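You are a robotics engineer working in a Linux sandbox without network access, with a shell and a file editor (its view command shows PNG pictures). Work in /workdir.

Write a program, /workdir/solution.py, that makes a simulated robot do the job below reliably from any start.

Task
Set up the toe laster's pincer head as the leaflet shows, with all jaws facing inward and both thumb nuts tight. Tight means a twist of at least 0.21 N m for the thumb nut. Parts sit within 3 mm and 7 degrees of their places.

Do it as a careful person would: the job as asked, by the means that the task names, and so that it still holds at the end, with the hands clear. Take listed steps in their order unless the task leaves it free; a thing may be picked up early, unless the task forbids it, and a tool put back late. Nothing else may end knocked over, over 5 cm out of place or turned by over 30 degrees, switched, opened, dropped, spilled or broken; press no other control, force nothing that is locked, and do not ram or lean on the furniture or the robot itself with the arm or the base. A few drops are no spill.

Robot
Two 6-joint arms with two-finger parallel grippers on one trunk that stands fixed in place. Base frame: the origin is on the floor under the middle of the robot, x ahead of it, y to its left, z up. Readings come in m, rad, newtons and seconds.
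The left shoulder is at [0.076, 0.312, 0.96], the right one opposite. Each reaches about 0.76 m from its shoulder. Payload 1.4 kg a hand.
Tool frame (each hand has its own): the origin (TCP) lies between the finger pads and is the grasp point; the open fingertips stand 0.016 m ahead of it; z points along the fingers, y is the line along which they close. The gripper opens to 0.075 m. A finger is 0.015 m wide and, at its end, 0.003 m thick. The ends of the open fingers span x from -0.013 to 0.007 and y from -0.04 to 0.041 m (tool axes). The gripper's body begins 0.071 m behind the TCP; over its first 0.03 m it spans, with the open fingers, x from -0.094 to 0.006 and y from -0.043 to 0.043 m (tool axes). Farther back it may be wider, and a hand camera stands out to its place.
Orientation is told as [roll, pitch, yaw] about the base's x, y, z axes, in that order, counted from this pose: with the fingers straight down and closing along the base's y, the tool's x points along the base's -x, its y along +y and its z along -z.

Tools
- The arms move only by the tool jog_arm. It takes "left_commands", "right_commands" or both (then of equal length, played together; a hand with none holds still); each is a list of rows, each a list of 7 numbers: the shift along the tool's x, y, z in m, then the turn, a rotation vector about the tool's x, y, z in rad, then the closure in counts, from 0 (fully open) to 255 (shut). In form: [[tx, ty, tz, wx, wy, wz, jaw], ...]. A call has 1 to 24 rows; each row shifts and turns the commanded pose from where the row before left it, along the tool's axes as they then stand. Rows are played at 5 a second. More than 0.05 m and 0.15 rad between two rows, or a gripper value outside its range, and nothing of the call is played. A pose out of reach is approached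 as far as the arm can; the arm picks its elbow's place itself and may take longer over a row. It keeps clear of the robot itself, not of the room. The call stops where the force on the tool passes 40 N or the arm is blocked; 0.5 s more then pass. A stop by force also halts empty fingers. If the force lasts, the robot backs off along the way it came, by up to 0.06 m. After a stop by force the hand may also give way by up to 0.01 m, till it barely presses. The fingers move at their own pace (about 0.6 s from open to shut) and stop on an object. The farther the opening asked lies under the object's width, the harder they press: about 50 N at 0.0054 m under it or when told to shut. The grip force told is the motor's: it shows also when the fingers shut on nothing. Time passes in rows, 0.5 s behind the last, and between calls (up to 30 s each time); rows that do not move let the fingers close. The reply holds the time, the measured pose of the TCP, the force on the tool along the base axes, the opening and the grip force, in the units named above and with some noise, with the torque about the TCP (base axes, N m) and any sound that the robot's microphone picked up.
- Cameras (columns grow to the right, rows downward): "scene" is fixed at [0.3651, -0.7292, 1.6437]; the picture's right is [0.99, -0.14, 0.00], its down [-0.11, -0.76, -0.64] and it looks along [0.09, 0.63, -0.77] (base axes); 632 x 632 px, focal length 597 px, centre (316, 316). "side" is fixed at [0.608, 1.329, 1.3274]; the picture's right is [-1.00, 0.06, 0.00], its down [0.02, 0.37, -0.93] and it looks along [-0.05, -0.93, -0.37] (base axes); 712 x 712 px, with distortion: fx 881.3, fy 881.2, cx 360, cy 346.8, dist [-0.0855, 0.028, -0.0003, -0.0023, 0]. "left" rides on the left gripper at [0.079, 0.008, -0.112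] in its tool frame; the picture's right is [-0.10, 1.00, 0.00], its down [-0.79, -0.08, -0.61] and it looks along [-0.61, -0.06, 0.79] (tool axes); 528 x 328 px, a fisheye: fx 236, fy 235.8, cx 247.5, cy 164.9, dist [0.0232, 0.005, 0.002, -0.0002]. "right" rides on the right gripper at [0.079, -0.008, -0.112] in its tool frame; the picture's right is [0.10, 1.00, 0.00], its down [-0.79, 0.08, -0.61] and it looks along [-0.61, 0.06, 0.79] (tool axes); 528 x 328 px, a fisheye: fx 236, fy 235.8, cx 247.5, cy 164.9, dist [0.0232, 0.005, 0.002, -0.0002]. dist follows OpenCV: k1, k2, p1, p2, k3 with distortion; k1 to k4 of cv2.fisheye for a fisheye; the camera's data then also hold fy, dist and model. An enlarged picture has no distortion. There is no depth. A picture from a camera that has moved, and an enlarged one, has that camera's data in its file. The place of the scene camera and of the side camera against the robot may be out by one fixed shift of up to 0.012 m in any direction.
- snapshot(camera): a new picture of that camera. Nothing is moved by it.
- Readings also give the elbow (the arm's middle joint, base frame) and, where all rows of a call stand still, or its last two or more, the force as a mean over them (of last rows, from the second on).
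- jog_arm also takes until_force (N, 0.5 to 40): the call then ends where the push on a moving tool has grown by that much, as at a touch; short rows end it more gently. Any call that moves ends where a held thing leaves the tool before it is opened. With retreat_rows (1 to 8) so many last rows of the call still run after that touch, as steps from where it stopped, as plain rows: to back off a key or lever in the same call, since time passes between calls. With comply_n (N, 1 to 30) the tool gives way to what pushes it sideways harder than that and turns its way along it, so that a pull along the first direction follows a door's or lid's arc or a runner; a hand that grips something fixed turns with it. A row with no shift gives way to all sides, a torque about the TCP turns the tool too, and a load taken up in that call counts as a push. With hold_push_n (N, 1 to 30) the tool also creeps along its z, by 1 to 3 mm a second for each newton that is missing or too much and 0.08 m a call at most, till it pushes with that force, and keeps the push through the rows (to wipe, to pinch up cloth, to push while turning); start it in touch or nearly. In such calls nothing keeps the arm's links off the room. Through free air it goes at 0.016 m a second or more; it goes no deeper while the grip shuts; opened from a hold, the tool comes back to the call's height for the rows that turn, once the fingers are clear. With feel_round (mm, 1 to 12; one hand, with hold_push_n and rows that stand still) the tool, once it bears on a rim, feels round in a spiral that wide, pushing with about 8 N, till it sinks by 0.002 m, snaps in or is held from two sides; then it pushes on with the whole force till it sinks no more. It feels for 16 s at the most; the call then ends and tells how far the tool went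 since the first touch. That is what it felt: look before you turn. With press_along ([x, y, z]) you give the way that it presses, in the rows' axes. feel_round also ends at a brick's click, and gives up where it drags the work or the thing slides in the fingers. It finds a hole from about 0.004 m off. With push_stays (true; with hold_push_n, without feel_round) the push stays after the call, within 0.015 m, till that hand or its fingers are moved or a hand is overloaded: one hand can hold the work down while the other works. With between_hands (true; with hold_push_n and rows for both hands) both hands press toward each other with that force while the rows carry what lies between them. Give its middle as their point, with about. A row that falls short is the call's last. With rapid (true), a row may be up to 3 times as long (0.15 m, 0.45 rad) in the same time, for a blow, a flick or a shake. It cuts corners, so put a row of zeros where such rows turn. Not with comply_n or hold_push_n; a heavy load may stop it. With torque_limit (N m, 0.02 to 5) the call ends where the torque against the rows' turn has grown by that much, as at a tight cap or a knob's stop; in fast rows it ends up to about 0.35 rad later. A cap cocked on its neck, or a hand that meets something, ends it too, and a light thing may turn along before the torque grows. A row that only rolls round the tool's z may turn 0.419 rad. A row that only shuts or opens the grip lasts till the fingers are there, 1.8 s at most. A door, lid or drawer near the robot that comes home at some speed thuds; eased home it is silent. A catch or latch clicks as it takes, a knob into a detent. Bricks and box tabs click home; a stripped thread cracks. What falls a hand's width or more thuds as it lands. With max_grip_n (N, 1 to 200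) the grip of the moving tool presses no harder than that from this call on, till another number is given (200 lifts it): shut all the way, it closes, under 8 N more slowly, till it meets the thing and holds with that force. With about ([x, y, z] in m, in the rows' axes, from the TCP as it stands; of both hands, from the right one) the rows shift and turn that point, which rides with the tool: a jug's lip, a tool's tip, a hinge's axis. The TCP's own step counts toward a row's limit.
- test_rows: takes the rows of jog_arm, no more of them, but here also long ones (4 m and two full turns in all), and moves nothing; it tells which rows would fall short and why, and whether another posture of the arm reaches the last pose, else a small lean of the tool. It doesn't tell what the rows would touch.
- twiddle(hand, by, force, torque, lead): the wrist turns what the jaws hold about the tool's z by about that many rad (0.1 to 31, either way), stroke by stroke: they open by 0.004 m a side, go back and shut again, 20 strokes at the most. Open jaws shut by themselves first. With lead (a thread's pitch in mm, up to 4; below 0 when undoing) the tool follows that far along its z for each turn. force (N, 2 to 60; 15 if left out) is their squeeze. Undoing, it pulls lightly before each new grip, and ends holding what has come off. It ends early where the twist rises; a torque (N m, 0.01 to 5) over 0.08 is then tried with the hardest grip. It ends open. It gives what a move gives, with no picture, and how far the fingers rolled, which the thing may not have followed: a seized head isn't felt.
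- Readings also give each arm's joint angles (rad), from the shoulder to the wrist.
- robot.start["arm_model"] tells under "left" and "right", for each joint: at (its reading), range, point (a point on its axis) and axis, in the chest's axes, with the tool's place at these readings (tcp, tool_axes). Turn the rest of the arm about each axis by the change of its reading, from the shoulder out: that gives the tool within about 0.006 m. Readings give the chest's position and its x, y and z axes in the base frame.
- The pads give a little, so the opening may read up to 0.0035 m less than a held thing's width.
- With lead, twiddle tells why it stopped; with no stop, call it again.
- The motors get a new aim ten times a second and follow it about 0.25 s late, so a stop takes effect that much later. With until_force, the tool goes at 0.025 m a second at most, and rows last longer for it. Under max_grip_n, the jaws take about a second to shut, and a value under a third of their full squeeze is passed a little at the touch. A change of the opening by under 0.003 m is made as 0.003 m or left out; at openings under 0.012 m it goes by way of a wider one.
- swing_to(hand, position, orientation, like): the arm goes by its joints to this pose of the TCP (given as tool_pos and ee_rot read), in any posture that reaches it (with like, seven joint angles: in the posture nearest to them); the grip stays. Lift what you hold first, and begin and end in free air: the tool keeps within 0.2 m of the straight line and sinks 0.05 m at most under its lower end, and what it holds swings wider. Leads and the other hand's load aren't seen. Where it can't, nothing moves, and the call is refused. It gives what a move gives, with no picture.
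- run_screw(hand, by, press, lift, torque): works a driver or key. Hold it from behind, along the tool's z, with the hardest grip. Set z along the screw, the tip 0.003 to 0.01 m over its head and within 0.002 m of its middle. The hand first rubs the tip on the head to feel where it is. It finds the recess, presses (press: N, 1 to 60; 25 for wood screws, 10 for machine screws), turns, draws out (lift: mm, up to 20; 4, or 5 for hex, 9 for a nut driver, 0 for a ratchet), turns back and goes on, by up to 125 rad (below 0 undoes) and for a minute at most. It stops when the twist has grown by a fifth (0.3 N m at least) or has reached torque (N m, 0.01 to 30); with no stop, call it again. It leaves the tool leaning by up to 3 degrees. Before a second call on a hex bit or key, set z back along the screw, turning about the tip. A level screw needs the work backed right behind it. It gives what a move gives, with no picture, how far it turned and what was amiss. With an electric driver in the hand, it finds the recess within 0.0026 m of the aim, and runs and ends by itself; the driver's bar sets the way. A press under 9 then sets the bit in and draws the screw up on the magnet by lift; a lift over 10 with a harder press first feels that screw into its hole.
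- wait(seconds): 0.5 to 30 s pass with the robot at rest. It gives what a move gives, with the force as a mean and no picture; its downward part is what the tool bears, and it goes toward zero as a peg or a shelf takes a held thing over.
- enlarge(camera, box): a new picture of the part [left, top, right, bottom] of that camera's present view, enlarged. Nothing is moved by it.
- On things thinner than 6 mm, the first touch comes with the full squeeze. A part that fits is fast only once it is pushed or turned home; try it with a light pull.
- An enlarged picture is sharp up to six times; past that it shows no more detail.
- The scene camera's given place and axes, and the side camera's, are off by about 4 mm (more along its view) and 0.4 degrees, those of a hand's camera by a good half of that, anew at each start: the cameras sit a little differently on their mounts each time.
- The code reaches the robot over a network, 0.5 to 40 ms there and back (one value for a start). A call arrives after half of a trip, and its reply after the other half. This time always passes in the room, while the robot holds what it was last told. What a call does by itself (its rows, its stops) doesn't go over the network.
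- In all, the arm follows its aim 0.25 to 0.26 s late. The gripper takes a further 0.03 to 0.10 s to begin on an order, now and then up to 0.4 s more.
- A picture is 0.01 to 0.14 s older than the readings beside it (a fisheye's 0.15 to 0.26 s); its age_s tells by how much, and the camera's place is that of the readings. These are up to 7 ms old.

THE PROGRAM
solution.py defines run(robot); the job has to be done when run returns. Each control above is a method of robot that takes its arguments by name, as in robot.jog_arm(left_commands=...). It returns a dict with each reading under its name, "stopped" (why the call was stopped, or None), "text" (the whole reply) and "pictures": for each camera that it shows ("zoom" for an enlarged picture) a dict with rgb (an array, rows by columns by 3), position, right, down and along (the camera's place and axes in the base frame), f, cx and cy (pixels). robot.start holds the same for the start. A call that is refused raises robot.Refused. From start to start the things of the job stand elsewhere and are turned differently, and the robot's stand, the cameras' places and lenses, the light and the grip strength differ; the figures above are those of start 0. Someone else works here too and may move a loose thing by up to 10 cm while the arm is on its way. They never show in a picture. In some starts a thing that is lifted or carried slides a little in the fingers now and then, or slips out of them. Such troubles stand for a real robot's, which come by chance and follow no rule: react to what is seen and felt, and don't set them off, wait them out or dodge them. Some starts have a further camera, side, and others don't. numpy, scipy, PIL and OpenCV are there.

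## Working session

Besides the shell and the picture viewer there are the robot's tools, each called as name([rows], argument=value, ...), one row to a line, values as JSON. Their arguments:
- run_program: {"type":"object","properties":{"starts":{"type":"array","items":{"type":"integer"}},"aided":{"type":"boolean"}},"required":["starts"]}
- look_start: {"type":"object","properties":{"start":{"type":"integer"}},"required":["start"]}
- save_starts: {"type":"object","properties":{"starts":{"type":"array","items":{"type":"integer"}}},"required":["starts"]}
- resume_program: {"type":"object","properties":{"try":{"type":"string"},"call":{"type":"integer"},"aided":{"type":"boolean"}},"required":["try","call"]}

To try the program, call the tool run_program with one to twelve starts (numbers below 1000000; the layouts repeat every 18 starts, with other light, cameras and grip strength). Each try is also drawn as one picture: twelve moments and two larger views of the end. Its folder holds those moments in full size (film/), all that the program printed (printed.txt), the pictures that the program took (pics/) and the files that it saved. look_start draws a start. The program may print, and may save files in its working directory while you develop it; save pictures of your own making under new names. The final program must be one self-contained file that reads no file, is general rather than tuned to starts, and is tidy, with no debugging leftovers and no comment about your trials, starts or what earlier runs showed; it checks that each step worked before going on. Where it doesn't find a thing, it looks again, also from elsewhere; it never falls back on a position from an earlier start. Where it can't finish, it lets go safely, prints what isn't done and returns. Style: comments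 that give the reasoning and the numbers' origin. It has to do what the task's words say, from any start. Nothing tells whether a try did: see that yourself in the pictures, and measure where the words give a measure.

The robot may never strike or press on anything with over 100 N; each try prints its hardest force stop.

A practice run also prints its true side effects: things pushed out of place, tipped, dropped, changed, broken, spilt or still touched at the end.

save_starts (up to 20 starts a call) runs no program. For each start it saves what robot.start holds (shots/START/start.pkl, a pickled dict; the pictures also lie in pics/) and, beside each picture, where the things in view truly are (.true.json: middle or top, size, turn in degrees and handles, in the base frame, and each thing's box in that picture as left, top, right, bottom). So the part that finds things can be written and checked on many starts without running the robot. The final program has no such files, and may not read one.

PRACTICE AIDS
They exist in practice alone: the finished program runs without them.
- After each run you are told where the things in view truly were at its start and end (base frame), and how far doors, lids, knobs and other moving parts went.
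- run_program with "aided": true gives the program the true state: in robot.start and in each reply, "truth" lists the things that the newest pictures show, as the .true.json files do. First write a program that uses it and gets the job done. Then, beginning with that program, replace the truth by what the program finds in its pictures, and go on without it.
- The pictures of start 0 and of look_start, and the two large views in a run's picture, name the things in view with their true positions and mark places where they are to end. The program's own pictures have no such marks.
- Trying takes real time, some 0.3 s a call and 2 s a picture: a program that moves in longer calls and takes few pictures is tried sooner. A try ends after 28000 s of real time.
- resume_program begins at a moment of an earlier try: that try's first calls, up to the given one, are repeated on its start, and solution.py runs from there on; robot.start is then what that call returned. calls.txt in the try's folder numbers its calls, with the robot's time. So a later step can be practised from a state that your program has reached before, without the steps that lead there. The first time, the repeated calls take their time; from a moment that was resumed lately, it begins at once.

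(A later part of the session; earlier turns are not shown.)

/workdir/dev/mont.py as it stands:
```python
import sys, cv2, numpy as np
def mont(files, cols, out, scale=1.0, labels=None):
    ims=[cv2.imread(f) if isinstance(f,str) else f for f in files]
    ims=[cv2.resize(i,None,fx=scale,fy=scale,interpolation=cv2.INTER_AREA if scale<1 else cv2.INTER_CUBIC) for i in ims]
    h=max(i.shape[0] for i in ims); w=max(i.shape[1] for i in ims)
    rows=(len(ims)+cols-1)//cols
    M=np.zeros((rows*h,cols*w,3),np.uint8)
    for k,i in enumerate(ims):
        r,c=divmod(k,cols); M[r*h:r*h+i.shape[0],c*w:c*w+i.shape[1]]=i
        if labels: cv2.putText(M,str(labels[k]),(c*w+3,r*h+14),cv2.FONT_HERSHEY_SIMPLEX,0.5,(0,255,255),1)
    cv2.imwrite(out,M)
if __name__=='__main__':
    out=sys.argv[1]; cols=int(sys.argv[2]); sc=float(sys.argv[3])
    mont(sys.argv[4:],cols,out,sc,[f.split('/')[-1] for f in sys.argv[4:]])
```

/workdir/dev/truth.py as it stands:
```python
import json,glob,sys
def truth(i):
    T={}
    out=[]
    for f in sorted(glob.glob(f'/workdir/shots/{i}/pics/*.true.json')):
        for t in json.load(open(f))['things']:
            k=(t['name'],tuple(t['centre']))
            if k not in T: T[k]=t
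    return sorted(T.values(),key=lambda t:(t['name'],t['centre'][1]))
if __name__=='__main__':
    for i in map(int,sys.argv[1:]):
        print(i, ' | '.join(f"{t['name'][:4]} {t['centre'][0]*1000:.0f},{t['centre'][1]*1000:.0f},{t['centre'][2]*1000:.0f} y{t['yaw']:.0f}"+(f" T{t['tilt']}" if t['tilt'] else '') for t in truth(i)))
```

```bash
cd /workdir; ls; ls dev dev/src runs; wc -l dev/src/*.py; cat solution.py | head -50
```

```text
dev
pics
runs
shots
solution.py
src
start0
view
dev:
__pycache__
build.py
cal1.py
cal2.py
cal3.py
cal_007_start3.pkl
cal_007_start5.pkl
cal_007_start8.pkl
core.py
fit_head.py
fit_head2.py
fit_parts.py
geom_old.py
head_fit.pkl
head_fit2.pkl
heads.pkl
lib0.py
mont.py
rect.py
showlog.py
truth.py
util.py
vis0.py

runs:
002_start0
004_start1
005_start15
005_start5
006_start15
006_start5
007_start3
007_start5
007_start8
008_start5
009_start5
010_start5
import sys
sys.path.insert(0,'/workdir/dev')
from util import *
def run(robot):
    out=open('o.txt','w')
    def P(*a): print(*a,file=out,flush=True)
    def f(v): return ' '.join('%5.1f'%x for x in v)
    rng=np.random.default_rng(0);a=Arm(robot,'right');a.take_bearings();t0=time.time()
    pt=np.array([0,0,0.06])
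    for k in range(8):
        while 1:
            th=rng.choice([0,0,-0.4,-0.8]);T=frame(rot_z(rng.uniform(-1,1.5))@rot(EY*th)@DOWN,(rng.uniform(.3,.65),rng.uniform(-.3,0),0.93))
            if a.solve(T,0.1) is not None and a.solve(shifted(T,-0.04*EZ),0.1) is not None: break
        pt=T[:3,:3].T@(-0.06*EZ)
        a.follow([a.solve(T)]);P(k,th,'q',a.q.round(2),'follow',f(gap(T,a.tool,pt)*1000),'lag',f(a.lag.ravel()*1000))
        T=shifted(T,-0.02*EZ);a.line(T);P('   line',f(gap(T,a.tool,pt)*1000))
        s=''
        for i in range(7):
            m=gap(T,a.tool,pt)
            if norm(m[:3]*[1,1,.6])<0.5*MM and norm(m[3:])<0.7*DEG: break
            a.inch(m,pt,(1,1,.6));m=gap(T,a.tool,pt);s+=' (%.1f %.1f %.1f)'%(norm(m[:2])*1000,m[2]*1000,norm(m[3:])/DEG)
        a.rest();m=gap(T,a.tool,pt);P('   inch',s,'rest (%.1f %.1f)'%(norm(m[:2])*1000,m[2]*1000));s=''
        for i in range(7):
            T=shifted(T,-0.002*EZ);a.inch(gap(T,a.tool,pt),pt,(1,1,1));m=gap(T,a.tool,pt);s+=' (%.1f %.1f %.1f)'%(norm(m[:2])*1000,m[2]*1000,norm(m[3:])/DEG)
        P('   down',s)
    P(time.time()-t0)ls: cannot access 'dev/src': No such file or directory
wc: 'dev/src/*.py': No such file or directory
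```

```bash
cd /workdir/dev; cat src/a_geom.py src/b_models.py
```

```text
cat: src/a_geom.py: No such file or directory
cat: src/b_models.py: No such file or directory
```

```bash
cd /workdir/dev; cat src/c_vision.py; cat util.py
```

```text
import sys,pickle,json,glob,time,os
sys.path.insert(0,'/workdir/dev')
import core
from core import *
from mont import mont
np.set_printoptions(precision=3,suppress=True,linewidth=170)
def draw(v,S,T,img=None,col=(0,255,0),z=1,screens=(),gamma=0.75):
    if img is None: img=cv2.resize((255*(v.rgb[...,::-1]/255.)**gamma).astype(np.uint8),None,fx=z,fy=z,interpolation=cv2.INTER_CUBIC)
    P,uv,n,_=v.edge_points(S,T,screens)
    for p in (uv+0.5)*z-0.5: cv2.circle(img,tuple(int(round(x*16)) for x in p),12,col,-1,cv2.LINE_AA,4)
    return img
def loadcam(f):
    c=json.load(open(f+'.json'));c['rgb']=cv2.imread(f+'.png')[...,::-1].copy();return c
def start(i): return pickle.load(open(f'/workdir/shots/{i}/start.pkl','rb'))
from truth import truth
def truth_pose(t):
    c=np.array(t['centre']);c[2]=t['foot_top_z'][0];T=frame(rot_z(t['yaw']*DEG),c);name=t['name']
    if name=='pincer holder': return T@level(0,0,0,-90)
    if 'pincer' in name: return T@level(0,0,0,-90)@level(-4.8,0,0)
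    if name=='leaflet': return T@level(0,0,0,90)@level(-96.5,0,0)
    if name=='wiper plate':
        if t['tilt']: return T@level(0,0,0,-90)@level(-68,-42,0)@frame(np.diag([1.,-1,-1]),(0,0,0.01))
        return T@level(0,0,0,90)@level(-68,42,0)
    return T@level(0,0,0,90)cat: src/c_vision.py: No such file or directory
```

```bash
cd /workdir/dev; cat src/d_arm.py
```

```text
cat: src/d_arm.py: No such file or directory
```

```bash
cd /workdir; cat src/a_geom.py src/b_models.py
```

```text
"""Sets up the toe laster's pincer head in the leaflet's order.

Every part is known by its shape. The cameras find it by laying that shape over their pictures; the
head, which is bolted down, doubles as the gauge that shows how far the arms' readings are out. A
planner picks the arm and the grip, with a stop on the bench where no one grip serves both ends.
"""
import numpy as np
import cv2
from numpy.lib.stride_tricks import sliding_window_view
from scipy.optimize import least_squares
from scipy.spatial import ConvexHull
from scipy.spatial.transform import Rotation

MM = 0.001
DEG = np.pi / 180
EX, EY, EZ = np.eye(3)
BENCH = 0.74    # height of the bench top over the floor


# ================================================================ frames

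def rot(vector):
    return Rotation.from_rotvec(vector).as_matrix()


def rot_z(a):
    c, s = np.cos(a), np.sin(a)
    return np.array([[c, -s, 0], [s, c, 0], [0, 0, 1]])


def frame(R=None, p=(0, 0, 0)):
    T = np.eye(4)
    if R is not None:
        T[:3, :3] = R
    T[:3, 3] = p
    return T


def level(x, y, z, turn=0.0):
    """A frame given in mm and degrees, turned about the vertical only."""
    return frame(rot_z(turn * DEG), np.array([x, y, z]) * MM)


def inv(T):
    return frame(T[:3, :3].T, -T[:3, :3].T @ T[:3, 3])


def apply(T, P):
    """Points P in the frame T; T may be a stack of frames."""
    if T.ndim == 2:
        return np.asarray(P) @ T[:3, :3].T + T[:3, 3]
    return P @ np.swapaxes(T[..., :3, :3], -1, -2) + T[..., None, :3, 3]


def shifted(T, d):
    T = T.copy()
    T[..., :3, 3] += d
    return T


def nudged(T, x, about=None):
    """T turned by x[3:] about a point (its origin if none) and shifted by x[:3], in the parent's axes."""
    about = T[:3, 3] if about is None else about
    R = rot(x[3:6])
    return frame(R, about + x[:3] - R @ about) @ T


def gap(A, B, point=(0, 0, 0)):
    """The nudge that takes B to A, told for a point that rides with them."""
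    return np.r_[apply(A, point) - apply(B, point), Rotation.from_matrix(A[:3, :3] @ B[:3, :3].T).as_rotvec()]


def norm(v):
    return np.linalg.norm(v, axis=-1)


def unit(v):
    return v / (norm(v)[..., None] + 1e-12)


def heading(T):
    return np.arctan2(T[1, 0] - T[0, 1], T[0, 0] + T[1, 1])


def swing_onto(a, b):
    """The least rotation that takes the direction a to b."""
    a, b = unit(np.asarray(a, float)), unit(np.asarray(b, float))
    axis = np.cross(a, b)
    if norm(axis) < 1e-6:
        axis = np.cross(a, EY if abs(a[1]) < 0.9 else EX) * 1e-6
    return rot(unit(axis) * np.arccos(np.clip(a @ b, -1, 1)))


# ================================================================ solids

def box_ring(w, d, at=(0, 0), turn=0.0, corner=0.0):
    """Outline of a w by d rectangle, with rounded corners if asked."""
    pts = []
    for k, (sx, sy) in enumerate([(1, 1), (-1, 1), (-1, -1), (1, -1)]):
        for a in (np.linspace(0, 1, 6) + k) * np.pi / 2 if corner else [0]:
            pts.append([sx * (w / 2 - corner) + corner * np.cos(a), sy * (d / 2 - corner) + corner * np.sin(a)])
    return np.array(pts) @ rot_z(turn * DEG)[:2, :2].T + at


def span(x0, x1, y0, y1):
    return box_ring(abs(x1 - x0), abs(y1 - y0), ((x0 + x1) / 2, (y0 + y1) / 2))


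def arc(a, b, start, end, n, at=(0, 0)):
    t = np.linspace(start, end, n)
    return np.c_[a * np.cos(t), b * np.sin(t)] + at


def circle(d, at=(0, 0), n=20):
    return arc(d / 2, d / 2, 0, 2 * np.pi, n + 1, at)[:-1]


def strung(A, B, step):
    """Evenly spaced points on the lines from A to B, and the line of each."""
    count = np.maximum(1, np.round(norm(B - A) / step).astype(int))
    line = np.repeat(np.arange(len(A)), count)
    part = (np.arange(len(line)) - np.repeat(np.cumsum(count) - count, count) + 0.5) / count[line]
    return A[line] + part[:, None] * (B - A)[line], line


class Prism:
    """An outline (mm) with holes, drawn out along z from z0 to z1 and then set in place by pose.

    taper: the upper end's outline, where it differs (convex outlines only). fillet: radius of
    rounded edges. hide: the edges that are not to be looked for ('b'ottom, 't'op, 's'ide).
    painted: it has the colour by which its thing is known."""

    def __init__(self, outline, z0, z1, painted=True, holes=(), pose=None, taper=None, fillet=0.0, hide=''):
        def oriented(ring, sign):
            ring = np.asarray(ring, float) * MM
            area = np.sum(ring[:, 0] * np.roll(ring[:, 1], -1) - ring[:, 1] * np.roll(ring[:, 0], -1))
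            return ring if area * sign > 0 else ring[::-1]
        self.low = [oriented(outline, 1)] + [oriented(h, -1) for h in holes]
        self.high = self.low if taper is None else [oriented(taper, 1)]
        self.z0, self.z1, self.painted = z0 * MM, z1 * MM, painted
        self.pose = np.eye(4) if pose is None else pose
        self.back = inv(self.pose)
        self.fillet, self.hide = fillet * MM, hide
        self.a = np.vstack(self.low)
        self.b = np.vstack([np.roll(r, -1, 0) for r in self.low])
        ends = np.vstack([self.lifted(self.low[0], self.z0), self.lifted(self.high[0], self.z1)])
        self.lo, self.hi = ends.min(0), ends.max(0)
        self.corners = apply(self.pose, ends)
        self.convex = cv2.isContourConvex((self.low[0] / MM).astype(np.float32))
        self.planes = None if taper is None else np.unique(ConvexHull(ends).equations.round(7), axis=0)

    @staticmethod
    def lifted(ring, z):
        return np.c_[ring, np.full(len(ring), z)]

    def edges(self):
        """Rows of: both ends, the normals of the two faces that meet there, the fillet, painted."""
        rows = [np.zeros((0, 14))]
        for low, high in zip(self.low, self.high):
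            A, B = self.lifted(low, self.z0), self.lifted(high, self.z1)
            A2, B2 = np.roll(A, -1, 0), np.roll(B, -1, 0)
            wall = unit(np.cross(unit(A2 - A), B - A))
            up = np.tile(EZ, (len(A), 1))
            for tag, row in (('b', [A, A2, wall, -up]), ('t', [B, B2, wall, up]),
                             ('s', [A, B, wall, np.roll(wall, 1, 0)])):
                if tag not in self.hide:
                    rows.append(np.c_[apply(self.pose, row[0]), apply(self.pose, row[1]),
                                      row[2] @ self.pose[:3, :3].T, row[3] @ self.pose[:3, :3].T,
                                      np.full(len(A), 0 if tag == 'b' else self.fillet),
                                      np.full(len(A), self.painted)])
        return np.vstack(rows)

    def skin(self, step):
        """Points all over the surface, about `step` apart; holes count as filled."""
        pts = []
        for t in np.linspace(0, 1, int(np.ceil((self.z1 - self.z0) / step)) + 1):
            ring = self.lifted(self.low[0] + t * (self.high[0] - self.low[0]), self.z0 + t * (self.z1 - self.z0))
            pts += [strung(ring, np.roll(ring, -1, 0), step)[0]] + ([ring] if len(ring) < 8 else [])
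            if t in (0, 1):
                grid = np.mgrid[self.lo[0] + step / 2:self.hi[0]:step, self.lo[1] + step / 2:self.hi[1]:step]
                grid = grid.reshape(2, -1).T
                pts.append(self.lifted(grid[inside(grid, ring[:, :2], np.roll(ring[:, :2], -1, 0))], ring[0, 2]))
        return apply(self.pose, np.vstack(pts))

    def blocks(self, P, eye):
        """For each point: does this prism lie between it and the eye?"""
        P = apply(self.back, P)
        V = apply(self.back, eye) - P + 1e-12
        if self.planes is not None:
            rate = V @ self.planes[:, :3].T + 1e-15
            t = -(P @ self.planes[:, :3].T + self.planes[:, 3]) / rate
            return np.where(rate < 0, t, 0).max(1).clip(0) < np.where(rate > 0, t, 1).min(1).clip(None, 1)
        t0, t1 = (self.lo - P) / V, (self.hi - P) / V
        ta, tb = np.minimum(t0, t1).max(1).clip(0), np.maximum(t0, t1).min(1).clip(None, 1)
        hit = ta < tb
        k = np.flatnonzero(hit)
        if len(k):
            q0, q1 = P[k, :2] + ta[k, None] * V[k, :2], P[k, :2] + tb[k, None] * V[k, :2]
            d, e = q1 - q0, self.b - self.a
            wx, wy = self.a[:, 0] - q0[:, :1], self.a[:, 1] - q0[:, 1:]
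            det = d[:, :1] * e[:, 1] - d[:, 1:] * e[:, 0] + 1e-18
            t, u = (wx * e[:, 1] - wy * e[:, 0]) / det, (wx * d[:, 1:] - wy * d[:, :1]) / det
            hit[k] = ((t > 0) & (t < 1) & (u >= 0) & (u <= 1)).any(1) | inside((q0 + q1) / 2, self.a, self.b)
        return hit


def inside(Q, a, b):
    """Which of the points Q lie within the outline whose sides run from a to b."""
    x, y = Q[:, :1], Q[:, 1:2]
    crossed = (a[:, 1] > y) != (b[:, 1] > y)
    at = a[:, 0] + (y - a[:, 1]) * (b[:, 0] - a[:, 0]) / (b[:, 1] - a[:, 1] + 1e-15)
    return (crossed & (x < at)).sum(1) % 2 == 1


class Solid:
    """A union of prisms, with points strung along its edges every `step` mm."""

    def __init__(self, prisms, step=1.5):
        self.prisms = prisms
        rows = np.vstack([p.edges() for p in prisms])
        self.P, line = strung(rows[:, :3], rows[:, 3:6], step * MM)
        rows = rows[line]
        self.along = unit(rows[:, 3:6] - rows[:, :3])
        self.n1, self.n2, self.fillet, self.painted = rows[:, 6:9], rows[:, 9:12], rows[:, 12], rows[:, 13] > 0
        # Faces that meet at under 25 degrees are a curved wall: they show an edge only in outline.
        self.sharp = ((self.n1 * self.n2).sum(1) < np.cos(25 * DEG)) & (self.fillet == 0)
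        self.corners = np.vstack([p.corners for p in prisms])
        self.middle = (self.corners.min(0) + self.corners.max(0)) / 2
        self.radius = norm(self.corners - self.middle).max()
        self.skins = {}

    def skin(self, step):
        if step not in self.skins:
            self.skins[step] = np.vstack([p.skin(step * MM) for p in self.prisms])
        return self.skins[step]

    def blocks(self, P, eye):
        hit = np.zeros(len(P), bool)
        ray = unit(P - eye)
        k = np.flatnonzero(norm(np.cross(ray, self.middle - eye)) < self.radius)
        for prism in self.prisms:
            if len(k):
                hit[k] = prism.blocks(P[k], eye)
                k = k[~hit[k]]
        return hit

    def seen_from(self, eye, every=1):
        """The edge points that show from there: indices, places, and the way out of the solid across
        the line of sight (zero for a crease that has the solid on both sides)."""
        k = np.arange(0, len(self.P), every)
        V = unit(eye - self.P[k])
        f1, f2 = (self.n1[k] * V).sum(1) > 0, (self.n2[k] * V).sum(1) > 0
        shows = (f1 != f2) | (f1 & f2 & self.sharp[k])
        k, V, outline = k[shows], V[shows], (f1 != f2)[shows]
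        both = self.n1[k] + self.n2[k]
        shows = ~self.blocks(self.P[k] + 0.25 * MM * unit(both) + 0.3 * MM * V, eye)
        k, V, outline, both = k[shows], V[shows], outline[shows], both[shows]
        # On a rounded edge the outline lies where the line of sight grazes the rounding.
        out = unit(np.cross(self.along[k], V))
        out *= np.sign((out * both).sum(1))[:, None]
        centre = both / (1 + (self.n1[k] * self.n2[k]).sum(1))[:, None].clip(0.2)
        return k, self.P[k] + self.fillet[k, None] * (out - centre), out * outline[:, None]


# ================================================================ the kit
# All sizes are in mm and were measured on enlarged pictures of the parts, taken from all sides.
# The head's frame: origin under the middle of its base plate, x toward the toe.

SIDEWAYS = frame(np.array([EX, EZ, -EY]).T)     # for outlines drawn in the x-z plane
SOCKETS = [(68, 0, 0)] + [(x, s * y, s * turn) for x, y, turn in
                          [(50.1, 37.8, 47.2), (11.4, 57.3, 77.2), (-31.3, 58.1, 100.5)] for s in (1, -1)]


def peg(outline, tip, z0, z1, chamfer, hide=''):
    return [Prism(outline, z0, z1 - chamfer, False, hide=hide),
            Prism(outline, z1 - chamfer, z1, False, taper=tip, hide='bs')]


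def head_solid():
    outer, inner = np.arccos(-40 / 98), np.arccos(-40 / 63)
    horseshoe = np.vstack([arc(98, 78, -outer, outer, 41, (-12, 0)), arc(63, 43, inner, -inner, 41, (-12, 0))])
    prisms = [Prism(box_ring(250, 270, corner=15), 0, 12, fillet=1, hide='b'),
              Prism(horseshoe, 12, 30, False, [box_ring(18.6, 16.6, (x, y), a) for x, y, a in SOCKETS], hide='bs')]
    for x, top in ((-4, 50), (-95, 40)):
        prisms += [Prism(circle(25, (x, 0)), 12, top, False, hide='b')]
        prisms += peg(box_ring(12, 12, (x, 0)), box_ring(8.6, 8.6, (x, 0)), top, top + 12.6, 1.7)
    for s in (1, -1):
        prisms += [Prism(circle(16, (98.8, 62 * s)), 12, 88, False, hide='b'),
                   Prism(span(-56, 30, 99 * s, 125 * s), 12, 88, fillet=3, hide='b')]
        for x, top in ((-38, 107), (14, 101)):
            prisms += peg(circle(8.2, (x, 112 * s)), circle(5.2, (x, 112 * s)), 88, top, 1.5, 'bt')
        prisms += [Prism(circle(9.4, (x, 120 * s), 12), 12, 15, False, hide='bs') for x in (110, -110)]
    return Solid(prisms, 2)


def pincer_solid(width):
    """Origin under the foot of the steel shank, jaws toward x."""
    front = [(9, 48), (18, 67.4), (15.8, 71.4), (8, 66.8), (1.2, 48)]
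    rear = [(-1, 48), (6.2, 67.3), (14.1, 72.2), (12.2, 74), (-3, 66), (-9, 48)]
    return Solid([Prism(box_ring(14, 12), 0, 2, False, taper=box_ring(18, 16), hide='ts'),
                  Prism(box_ring(18, 16), 2, 29.6, False), Prism(box_ring(17.6, 16), 29.6, 48, hide='bt'),
                  Prism(front, -width / 2, width / 2, pose=SIDEWAYS),
                  Prism(rear, -width / 2, width / 2, pose=SIDEWAYS)], 1)


def pad_solid():
    """The round tip toward x."""
    return Solid([Prism(np.vstack([arc(40, 24, -np.pi / 2, np.pi / 2, 17, (-4, 0)), [(-36, 23), (-36, -23)]]), 0, 20)])


def guide_solid():
    """The hollow opens toward x."""
    ring, half = box_ring(28, 54, corner=3), np.arccos(3.45 / 24.2)
    top = np.vstack([[(14, 25.5), (11, 27)], ring[6:18], [(11, -27), (14, -25.5)],
                     arc(24.2, 24.2, np.pi + half, np.pi - half, 17, (17.45, 0))])
    return Solid([Prism(ring, 0, 20, hide='t'), Prism(top, 20, 38, hide='b'),
                  Prism(span(13.9, 14, -22, 22), 19, 20, hide='bs')])


def plate_solid():
    """Origin under the stud's hole, x toward the pin's hole. Turned over, it fits the right side."""
    hollow = arc(100, 80, np.arcsin(12 / 80), np.arccos(-44 / 100), 25, (26, -112))
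    outline = np.vstack([[(-18, 16), (88, 16), (154, -37), (154, -100)], hollow])
    return Solid([Prism(outline, 0, 10, holes=[circle(8.6), circle(8.6, (52, 0))])], 2.5)


def nut_solid():
    return Solid([Prism(circle(29.6, n=28), 5, 16, holes=[circle(8.8)]), Prism(circle(18), 0, 5, hide='t')], 1)


def holder_solid(places):
    return Solid([Prism(box_ring(60, 190, corner=5), 0, 20, holes=[box_ring(18.6, 16.6, (0, y)) for y in places])], 2.5)


def leaflet_solid():
    """The leaning board with its foot, as one wedge; origin under the middle of its lower edge."""
    return Solid([Prism([(0, 0), (193, 0), (140, 265)], -210, 210, pose=SIDEWAYS)], 6)


# ================================================================ the hand
# Tool frame; read off pictures of the gripper taken square-on against a millimetre grid.

# Sections through one finger: z, its -x edge, its +x edge, its thickness.
FINGER = [(16, -5.5, 7, 3), (0, -17, 7.5, 5.5), (-20, -33, 8, 10), (-37, -52, 8, 17), (-48, -70, 8.5, 21),
          (-57, -96, 9, 24), (-73, -96, 9, 24)]


def finger_solid(s):
    """The finger on the side s of y, as it lies when the hand is shut."""
    return Solid([Prism(span(a1, b1, 0, s * t1), z1, z0, taper=span(a0, b0, 0, s * t0), hide='bt' if z0 < 16 else 'b')
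                  for (z0, a0, b0, t0), (z1, a1, b1, t1) in zip(FINGER, FINGER[1:])], 0.6)


FINGERS = {s: finger_solid(s) for s in (1, -1)}
PALM = Solid([Prism(span(-96, 9, -42, 42), -93, -57), Prism(circle(59, (-44, 0), 12), -200, -93)])
HAND_CAMERA = Solid([Prism(span(72, 103, -20, 20), -139, -108), Prism(span(-15, 72, -13, 13), -131, -120)])
# The wrist motor stands out forward from the link that carries the roll joint.
WRIST = Solid([Prism(span(30, 100, -34, 34), -34, 45), Prism(span(-35, 35, -38, 38), 0, 105)])
```

```bash
cd /workdir; cat src/c_vision.py; cat dev/build.py dev/truth.py dev/mont.py
```

```text
# ================================================================ pictures

class View:
    """An undistorted picture, and the camera's pose in the base frame (z along the view)."""

    def __init__(self, picture, pose=None):
        self.rgb = picture['rgb']
        self.f = picture['f']
        self.centre = np.array([picture['cx'], picture['cy']]) - 0.5    # pixel 0 spans 0 to 1
        self.size = np.array(self.rgb.shape[1::-1])
        self.pose = told_pose(picture) if pose is None else pose
        self.soft = cv2.GaussianBlur(self.rgb.astype(np.float32), (0, 0), 0.9)
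        self.maps = {}

    def project(self, P):
        C = apply(inv(self.pose), P)
        return C[..., :2] / np.maximum(C[..., 2:], 0.01) * self.f + self.centre

    def within(self, uv, margin=5):
        return (uv > margin).all(-1) & (uv < self.size - 1 - margin).all(-1)

    def scale(self, p):
        """Pixels to the metre at that point."""
        return self.f / max((p - self.pose[:3, 3]) @ self.pose[:3, 2], 0.03)

    def rays(self, uv):
        xy = (np.asarray(uv) - self.centre) / self.f
        return unit(np.concatenate([xy, np.ones(xy.shape[:-1] + (1,))], -1)) @ self.pose[:3, :3].T

    def on_level(self, uv, z):
        d = self.rays(uv)
        return self.pose[:3, 3] + d * (z - self.pose[2, 3]) / np.minimum(d[..., 2:], -0.05)

    def edge_points(self, solid, T, screens=(), every=1):
        """The solid's edge points that show in this picture, past the screening (solid, pose) pairs:
        their places on the solid, their pixels, the edge's normal there, and whether it is the outline
        of a painted face (the normal then points outward)."""
        eye = self.pose[:3, 3]
        k, P, out = solid.seen_from(apply(inv(T), eye), every)
        W = apply(T, P)
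        uv = self.project(W)
        along = self.project(apply(T, P + 0.1 * MM * solid.along[k])) - uv
        # An edge that points at the camera has no direction in the picture.
        ok = self.within(uv) & (norm(along) > 0.025 * MM * self.scale(apply(T, solid.middle)))
        for other, pose in screens:
            back, j = inv(pose), np.flatnonzero(ok)
            ok[j] = ~other.blocks(apply(back, W[j] + 0.5 * MM * unit(eye - W[j])), apply(back, eye))
        n = unit(along)[:, ::-1] * [-1, 1]
        outward = ((self.project(apply(T, P + 0.1 * MM * out)) - uv) * n).sum(1)
        n[outward < 0] *= -1
        return P[ok], uv[ok], n[ok], (solid.painted[k] & (outward != 0))[ok]

    def steps_across(self, uv, n, reach):
        """Along each normal, +-reach pixels: how much each pixel looks like an edge, and the edge's place."""
        s = np.arange(-reach - 1, reach + 2, dtype=np.float32)
        line = uv[:, None] + s[:, None] * n[:, None]
        rows = 0
        for aside in (-2, 0, 2):
            X = (line + aside * (n[:, None, ::-1] * [-1, 1])).astype(np.float32)
            rows = rows + cv2.remap(self.soft, X[..., 0], X[..., 1], cv2.INTER_LINEAR, None, cv2.BORDER_REPLICATE) / 3
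        rise = (rows[:, 2:] - rows[:, :-2]) / 2
        g = norm(rise)
        a, b, c = g[:, :-2], g[:, 1:-1], g[:, 2:]
        peak = (b > a) & (b >= c)
        place = s[2:-2] + np.where(peak, 0.5 * (a - c) / (a - 2 * b + c - 1e-9), 0)
        # Contrast is told against the brightness, so that it holds in any light; 3 % a pixel is half an edge.
        contrast = peak * norm(rise / (rows[:, 1:-1] + 25))[:, 1:-1]
        leading = contrast / (contrast.max(1, keepdims=True) + 1e-9)
        return contrast ** 2 / (contrast ** 2 + 0.03 ** 2) * (0.5 + 0.5 * leading), place

    def silhouette(self, solid, T, painted_only=False):
        mask = np.zeros(self.size[::-1], np.uint8)
        for prism in solid.prisms:
            if prism.painted or not painted_only:
                uv = np.round(self.project(apply(T, prism.corners)).clip(-5000, 5000)).astype(np.int32)
                if prism.convex:
                    cv2.fillConvexPoly(mask, cv2.convexHull(uv), 1)
                    continue
                low, high = np.split(uv, 2)
                for face in [low, high, *np.stack([low, high, np.roll(high, 1, 0), np.roll(low, 1, 0)], 1)]:
                    cv2.fillPoly(mask, [face], 1)
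        return mask > 0

    def edge_maps(self, shrink):
        """Eight shrunken pictures of how much each pixel looks like an edge, one for each direction."""
        if shrink not in self.maps:
            small = cv2.resize(np.log(self.soft + 25), None, fx=1 / shrink, fy=1 / shrink, interpolation=cv2.INTER_AREA)
            gx, gy = cv2.Sobel(small, cv2.CV_32F, 1, 0) / 8, cv2.Sobel(small, cv2.CV_32F, 0, 1) / 8
            g = np.array([norm(gx * np.cos(a) + gy * np.sin(a)) for a in np.arange(8) * np.pi / 8], np.float32)
            g = np.maximum(g - np.roll(g, 4, 0), 0) ** 2
            self.maps[shrink] = np.array([cv2.GaussianBlur(e, (0, 0), 0.8) for e in g / (g + 0.05 ** 2)])
        return self.maps[shrink]


def told_pose(picture):
    u, _, v = np.linalg.svd(np.array([picture['right'], picture['down'], picture['along']]).T)
    return frame(u @ v, picture['position'])


class Fit:
    """A pose found in pictures. match: the share of the shape's edges that the pictures bear out.
    weight: the information that they gave on (shift, turn) about the solid's middle, in base axes."""

    def __init__(self, pose, match=0.0, points=0, weight=None):
        self.pose, self.match, self.points, self.weight = pose, match, points, weight


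def leeway(shift, turn, axes=np.eye(3), lever=np.zeros(3)):
    """The information in 'within so many mm along, and degrees about, these axes', where the turn is
    about a point that lies at `lever` from the solid's middle."""
    J = np.block([[axes.T, axes.T @ np.cross(lever, np.eye(3))], [np.zeros((3, 3)), axes.T]])
    return J.T / np.r_[np.multiply(shift, MM * np.ones(3)), np.multiply(turn, DEG * np.ones(3))] ** 2 @ J


def refine(views, solid, T, prior, screens=(), reach=2.0, anchor=None):
    """Draws the pose T onto the edges in the pictures, from up to `reach` mm away. The prior holds it
    to the anchor (T itself if none)."""
    anchor = T if anchor is None else anchor
    fit = Fit(T)
    for share in (1, 0.6, 0.3, 0):
        found = []
        for view in views:
            P, uv, n, _ = view.edge_points(solid, T, screens)
            if len(P):
                px = int(np.clip(share * reach * MM * view.scale(apply(T, solid.middle)), 4, 30))
                found.append((view, P, uv, n, px, *view.steps_across(uv, n, px)))
        if sum(len(f[1]) for f in found) < 12:
            return Fit(T)
        for narrow in (2, 2.5, 3, 4):
            middle = apply(T, solid.middle)
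            H, b, match = np.zeros((6, 6)), np.zeros(6), []
            for view, P, uv, n, px, strength, place in found:
                W = apply(T, P)
                now = ((view.project(W) - uv) * n).sum(1)
                sigma = max(px / narrow, 1.2)
                vote = strength * np.exp(-0.5 * ((place - now[:, None]) / sigma) ** 2)
                best = np.arange(len(P)), vote.argmax(1)
                w = vote[best] / (vote.sum(1) + 0.15) * strength[best]
                C = apply(inv(view.pose), W)
                g = (np.c_[n, -(n * C[:, :2] / C[:, 2:]).sum(1)] * view.f / C[:, 2:]) @ view.pose[:3, :3].T
                J = np.c_[g, np.cross(W - middle, g)]
                # Points along one edge err together: about eight of them count as one measurement.
                Jw = J.T * w / sigma ** 2 / 8
                H += Jw @ J
                b += Jw @ (place[best] - now)
                match.append(vote[best])
            T = nudged(T, np.linalg.solve(H + prior, b + prior @ gap(anchor, T, solid.middle)), middle)
        match = np.concatenate(match)
        fit = Fit(T, match.mean(), len(match), H)
    return fit


def search(view, solid, poses, reach, paint=None, screens=(), keep=4, on_level=True):
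    """Slides each pose over the picture by up to `reach` mm, and gives the best few where they fit best.
    paint: a picture of how much each pixel has the solid's colour."""
    scale = view.scale(apply(poses[0], solid.middle))
    shrink = int(np.clip(round(max(solid.radius, reach * MM) * scale / 40), 1, 6))
    r = int(reach * MM * scale / shrink) + 1
    maps = view.edge_maps(shrink)
    if paint is not None:
        # The outline of a painted face also counts where the colour ends in its direction.
        small = cv2.GaussianBlur(cv2.resize(paint, maps.shape[:0:-1], interpolation=cv2.INTER_AREA), (0, 0), 1)
        gx, gy = cv2.Sobel(small, cv2.CV_32F, 1, 0) / 3, cv2.Sobel(small, cv2.CV_32F, 0, 1) / 3
        ends = [-gx * np.cos(a) - gy * np.sin(a) for a in np.arange(16) * np.pi / 8]
        maps = np.concatenate([maps, 0.5 * np.tile(maps, (2, 1, 1)) + np.array(ends, np.float32)])
    windows = sliding_window_view(np.pad(maps, ((0, 0), (r + 1, r + 1), (r + 1, r + 1)), constant_values=0.1),
                                  (2 * r + 1, 2 * r + 1), (1, 2))
    ranked = []
    for T in poses:
        _, uv, n, painted = view.edge_points(solid, T, screens, max(1, len(solid.P) // 400))
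        if len(uv) < 10:
            continue
        way = np.round(np.arctan2(n[:, 1], n[:, 0]) * 8 / np.pi).astype(int)
        layer = np.where(painted & (paint is not None), 8 + way % 16, way % 8)
        x, y = np.round((uv + 0.5) / shrink - 0.5).astype(int).T + 1
        # The few extra points in the count keep a shape of which little shows from winning by luck.
        score = windows[layer, y, x].sum(0) / (len(x) + 10)
        dy, dx = np.unravel_index(score.argmax(), score.shape)
        middle = apply(T, solid.middle)
        to = view.project(middle) + shrink * np.array([dx - r, dy - r])
        if on_level:
            T = shifted(T, view.on_level(to, middle[2]) - middle)
        else:
            eye = view.pose[:3, 3]
            turn = swing_onto(middle - eye, view.rays(to))
            T = frame(turn, eye - turn @ eye) @ T
        ranked.append((score.max(), T))
    return [T for _, T in sorted(ranked, key=lambda e: -e[0])[:keep]]
import glob,sys
def build(out='/workdir/dev/core.py',extra=''):
    s=''.join(open(f).read() for f in sorted(glob.glob('/workdir/src/[a-z]_*.py')))
    open(out,'w').write(s+extra)
if __name__=='__main__':
    build()
    if len(sys.argv)>1 and sys.argv[1]=='final': build('/workdir/solution.py')
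import json,glob,sys
def truth(i):
    T={}
    out=[]
    for f in sorted(glob.glob(f'/workdir/shots/{i}/pics/*.true.json')):
        for t in json.load(open(f))['things']:
            k=(t['name'],tuple(t['centre']))
            if k not in T: T[k]=t
    return sorted(T.values(),key=lambda t:(t['name'],t['centre'][1]))
if __name__=='__main__':
    for i in map(int,sys.argv[1:]):
        print(i, ' | '.join(f"{t['name'][:4]} {t['centre'][0]*1000:.0f},{t['centre'][1]*1000:.0f},{t['centre'][2]*1000:.0f} y{t['yaw']:.0f}"+(f" T{t['tilt']}" if t['tilt'] else '') for t in truth(i)))
import sys, cv2, numpy as np
def mont(files, cols, out, scale=1.0, labels=None):
    ims=[cv2.imread(f) if isinstance(f,str) else f for f in files]
    ims=[cv2.resize(i,None,fx=scale,fy=scale,interpolation=cv2.INTER_AREA if scale<1 else cv2.INTER_CUBIC) for i in ims]
    h=max(i.shape[0] for i in ims); w=max(i.shape[1] for i in ims)
    rows=(len(ims)+cols-1)//cols
    M=np.zeros((rows*h,cols*w,3),np.uint8)
    for k,i in enumerate(ims):
        r,c=divmod(k,cols); M[r*h:r*h+i.shape[0],c*w:c*w+i.shape[1]]=i
        if labels: cv2.putText(M,str(labels[k]),(c*w+3,r*h+14),cv2.FONT_HERSHEY_SIMPLEX,0.5,(0,255,255),1)
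    cv2.imwrite(out,M)
if __name__=='__main__':
    out=sys.argv[1]; cols=int(sys.argv[2]); sc=float(sys.argv[3])
    mont(sys.argv[4:],cols,out,sc,[f.split('/')[-1] for f in sys.argv[4:]])
```

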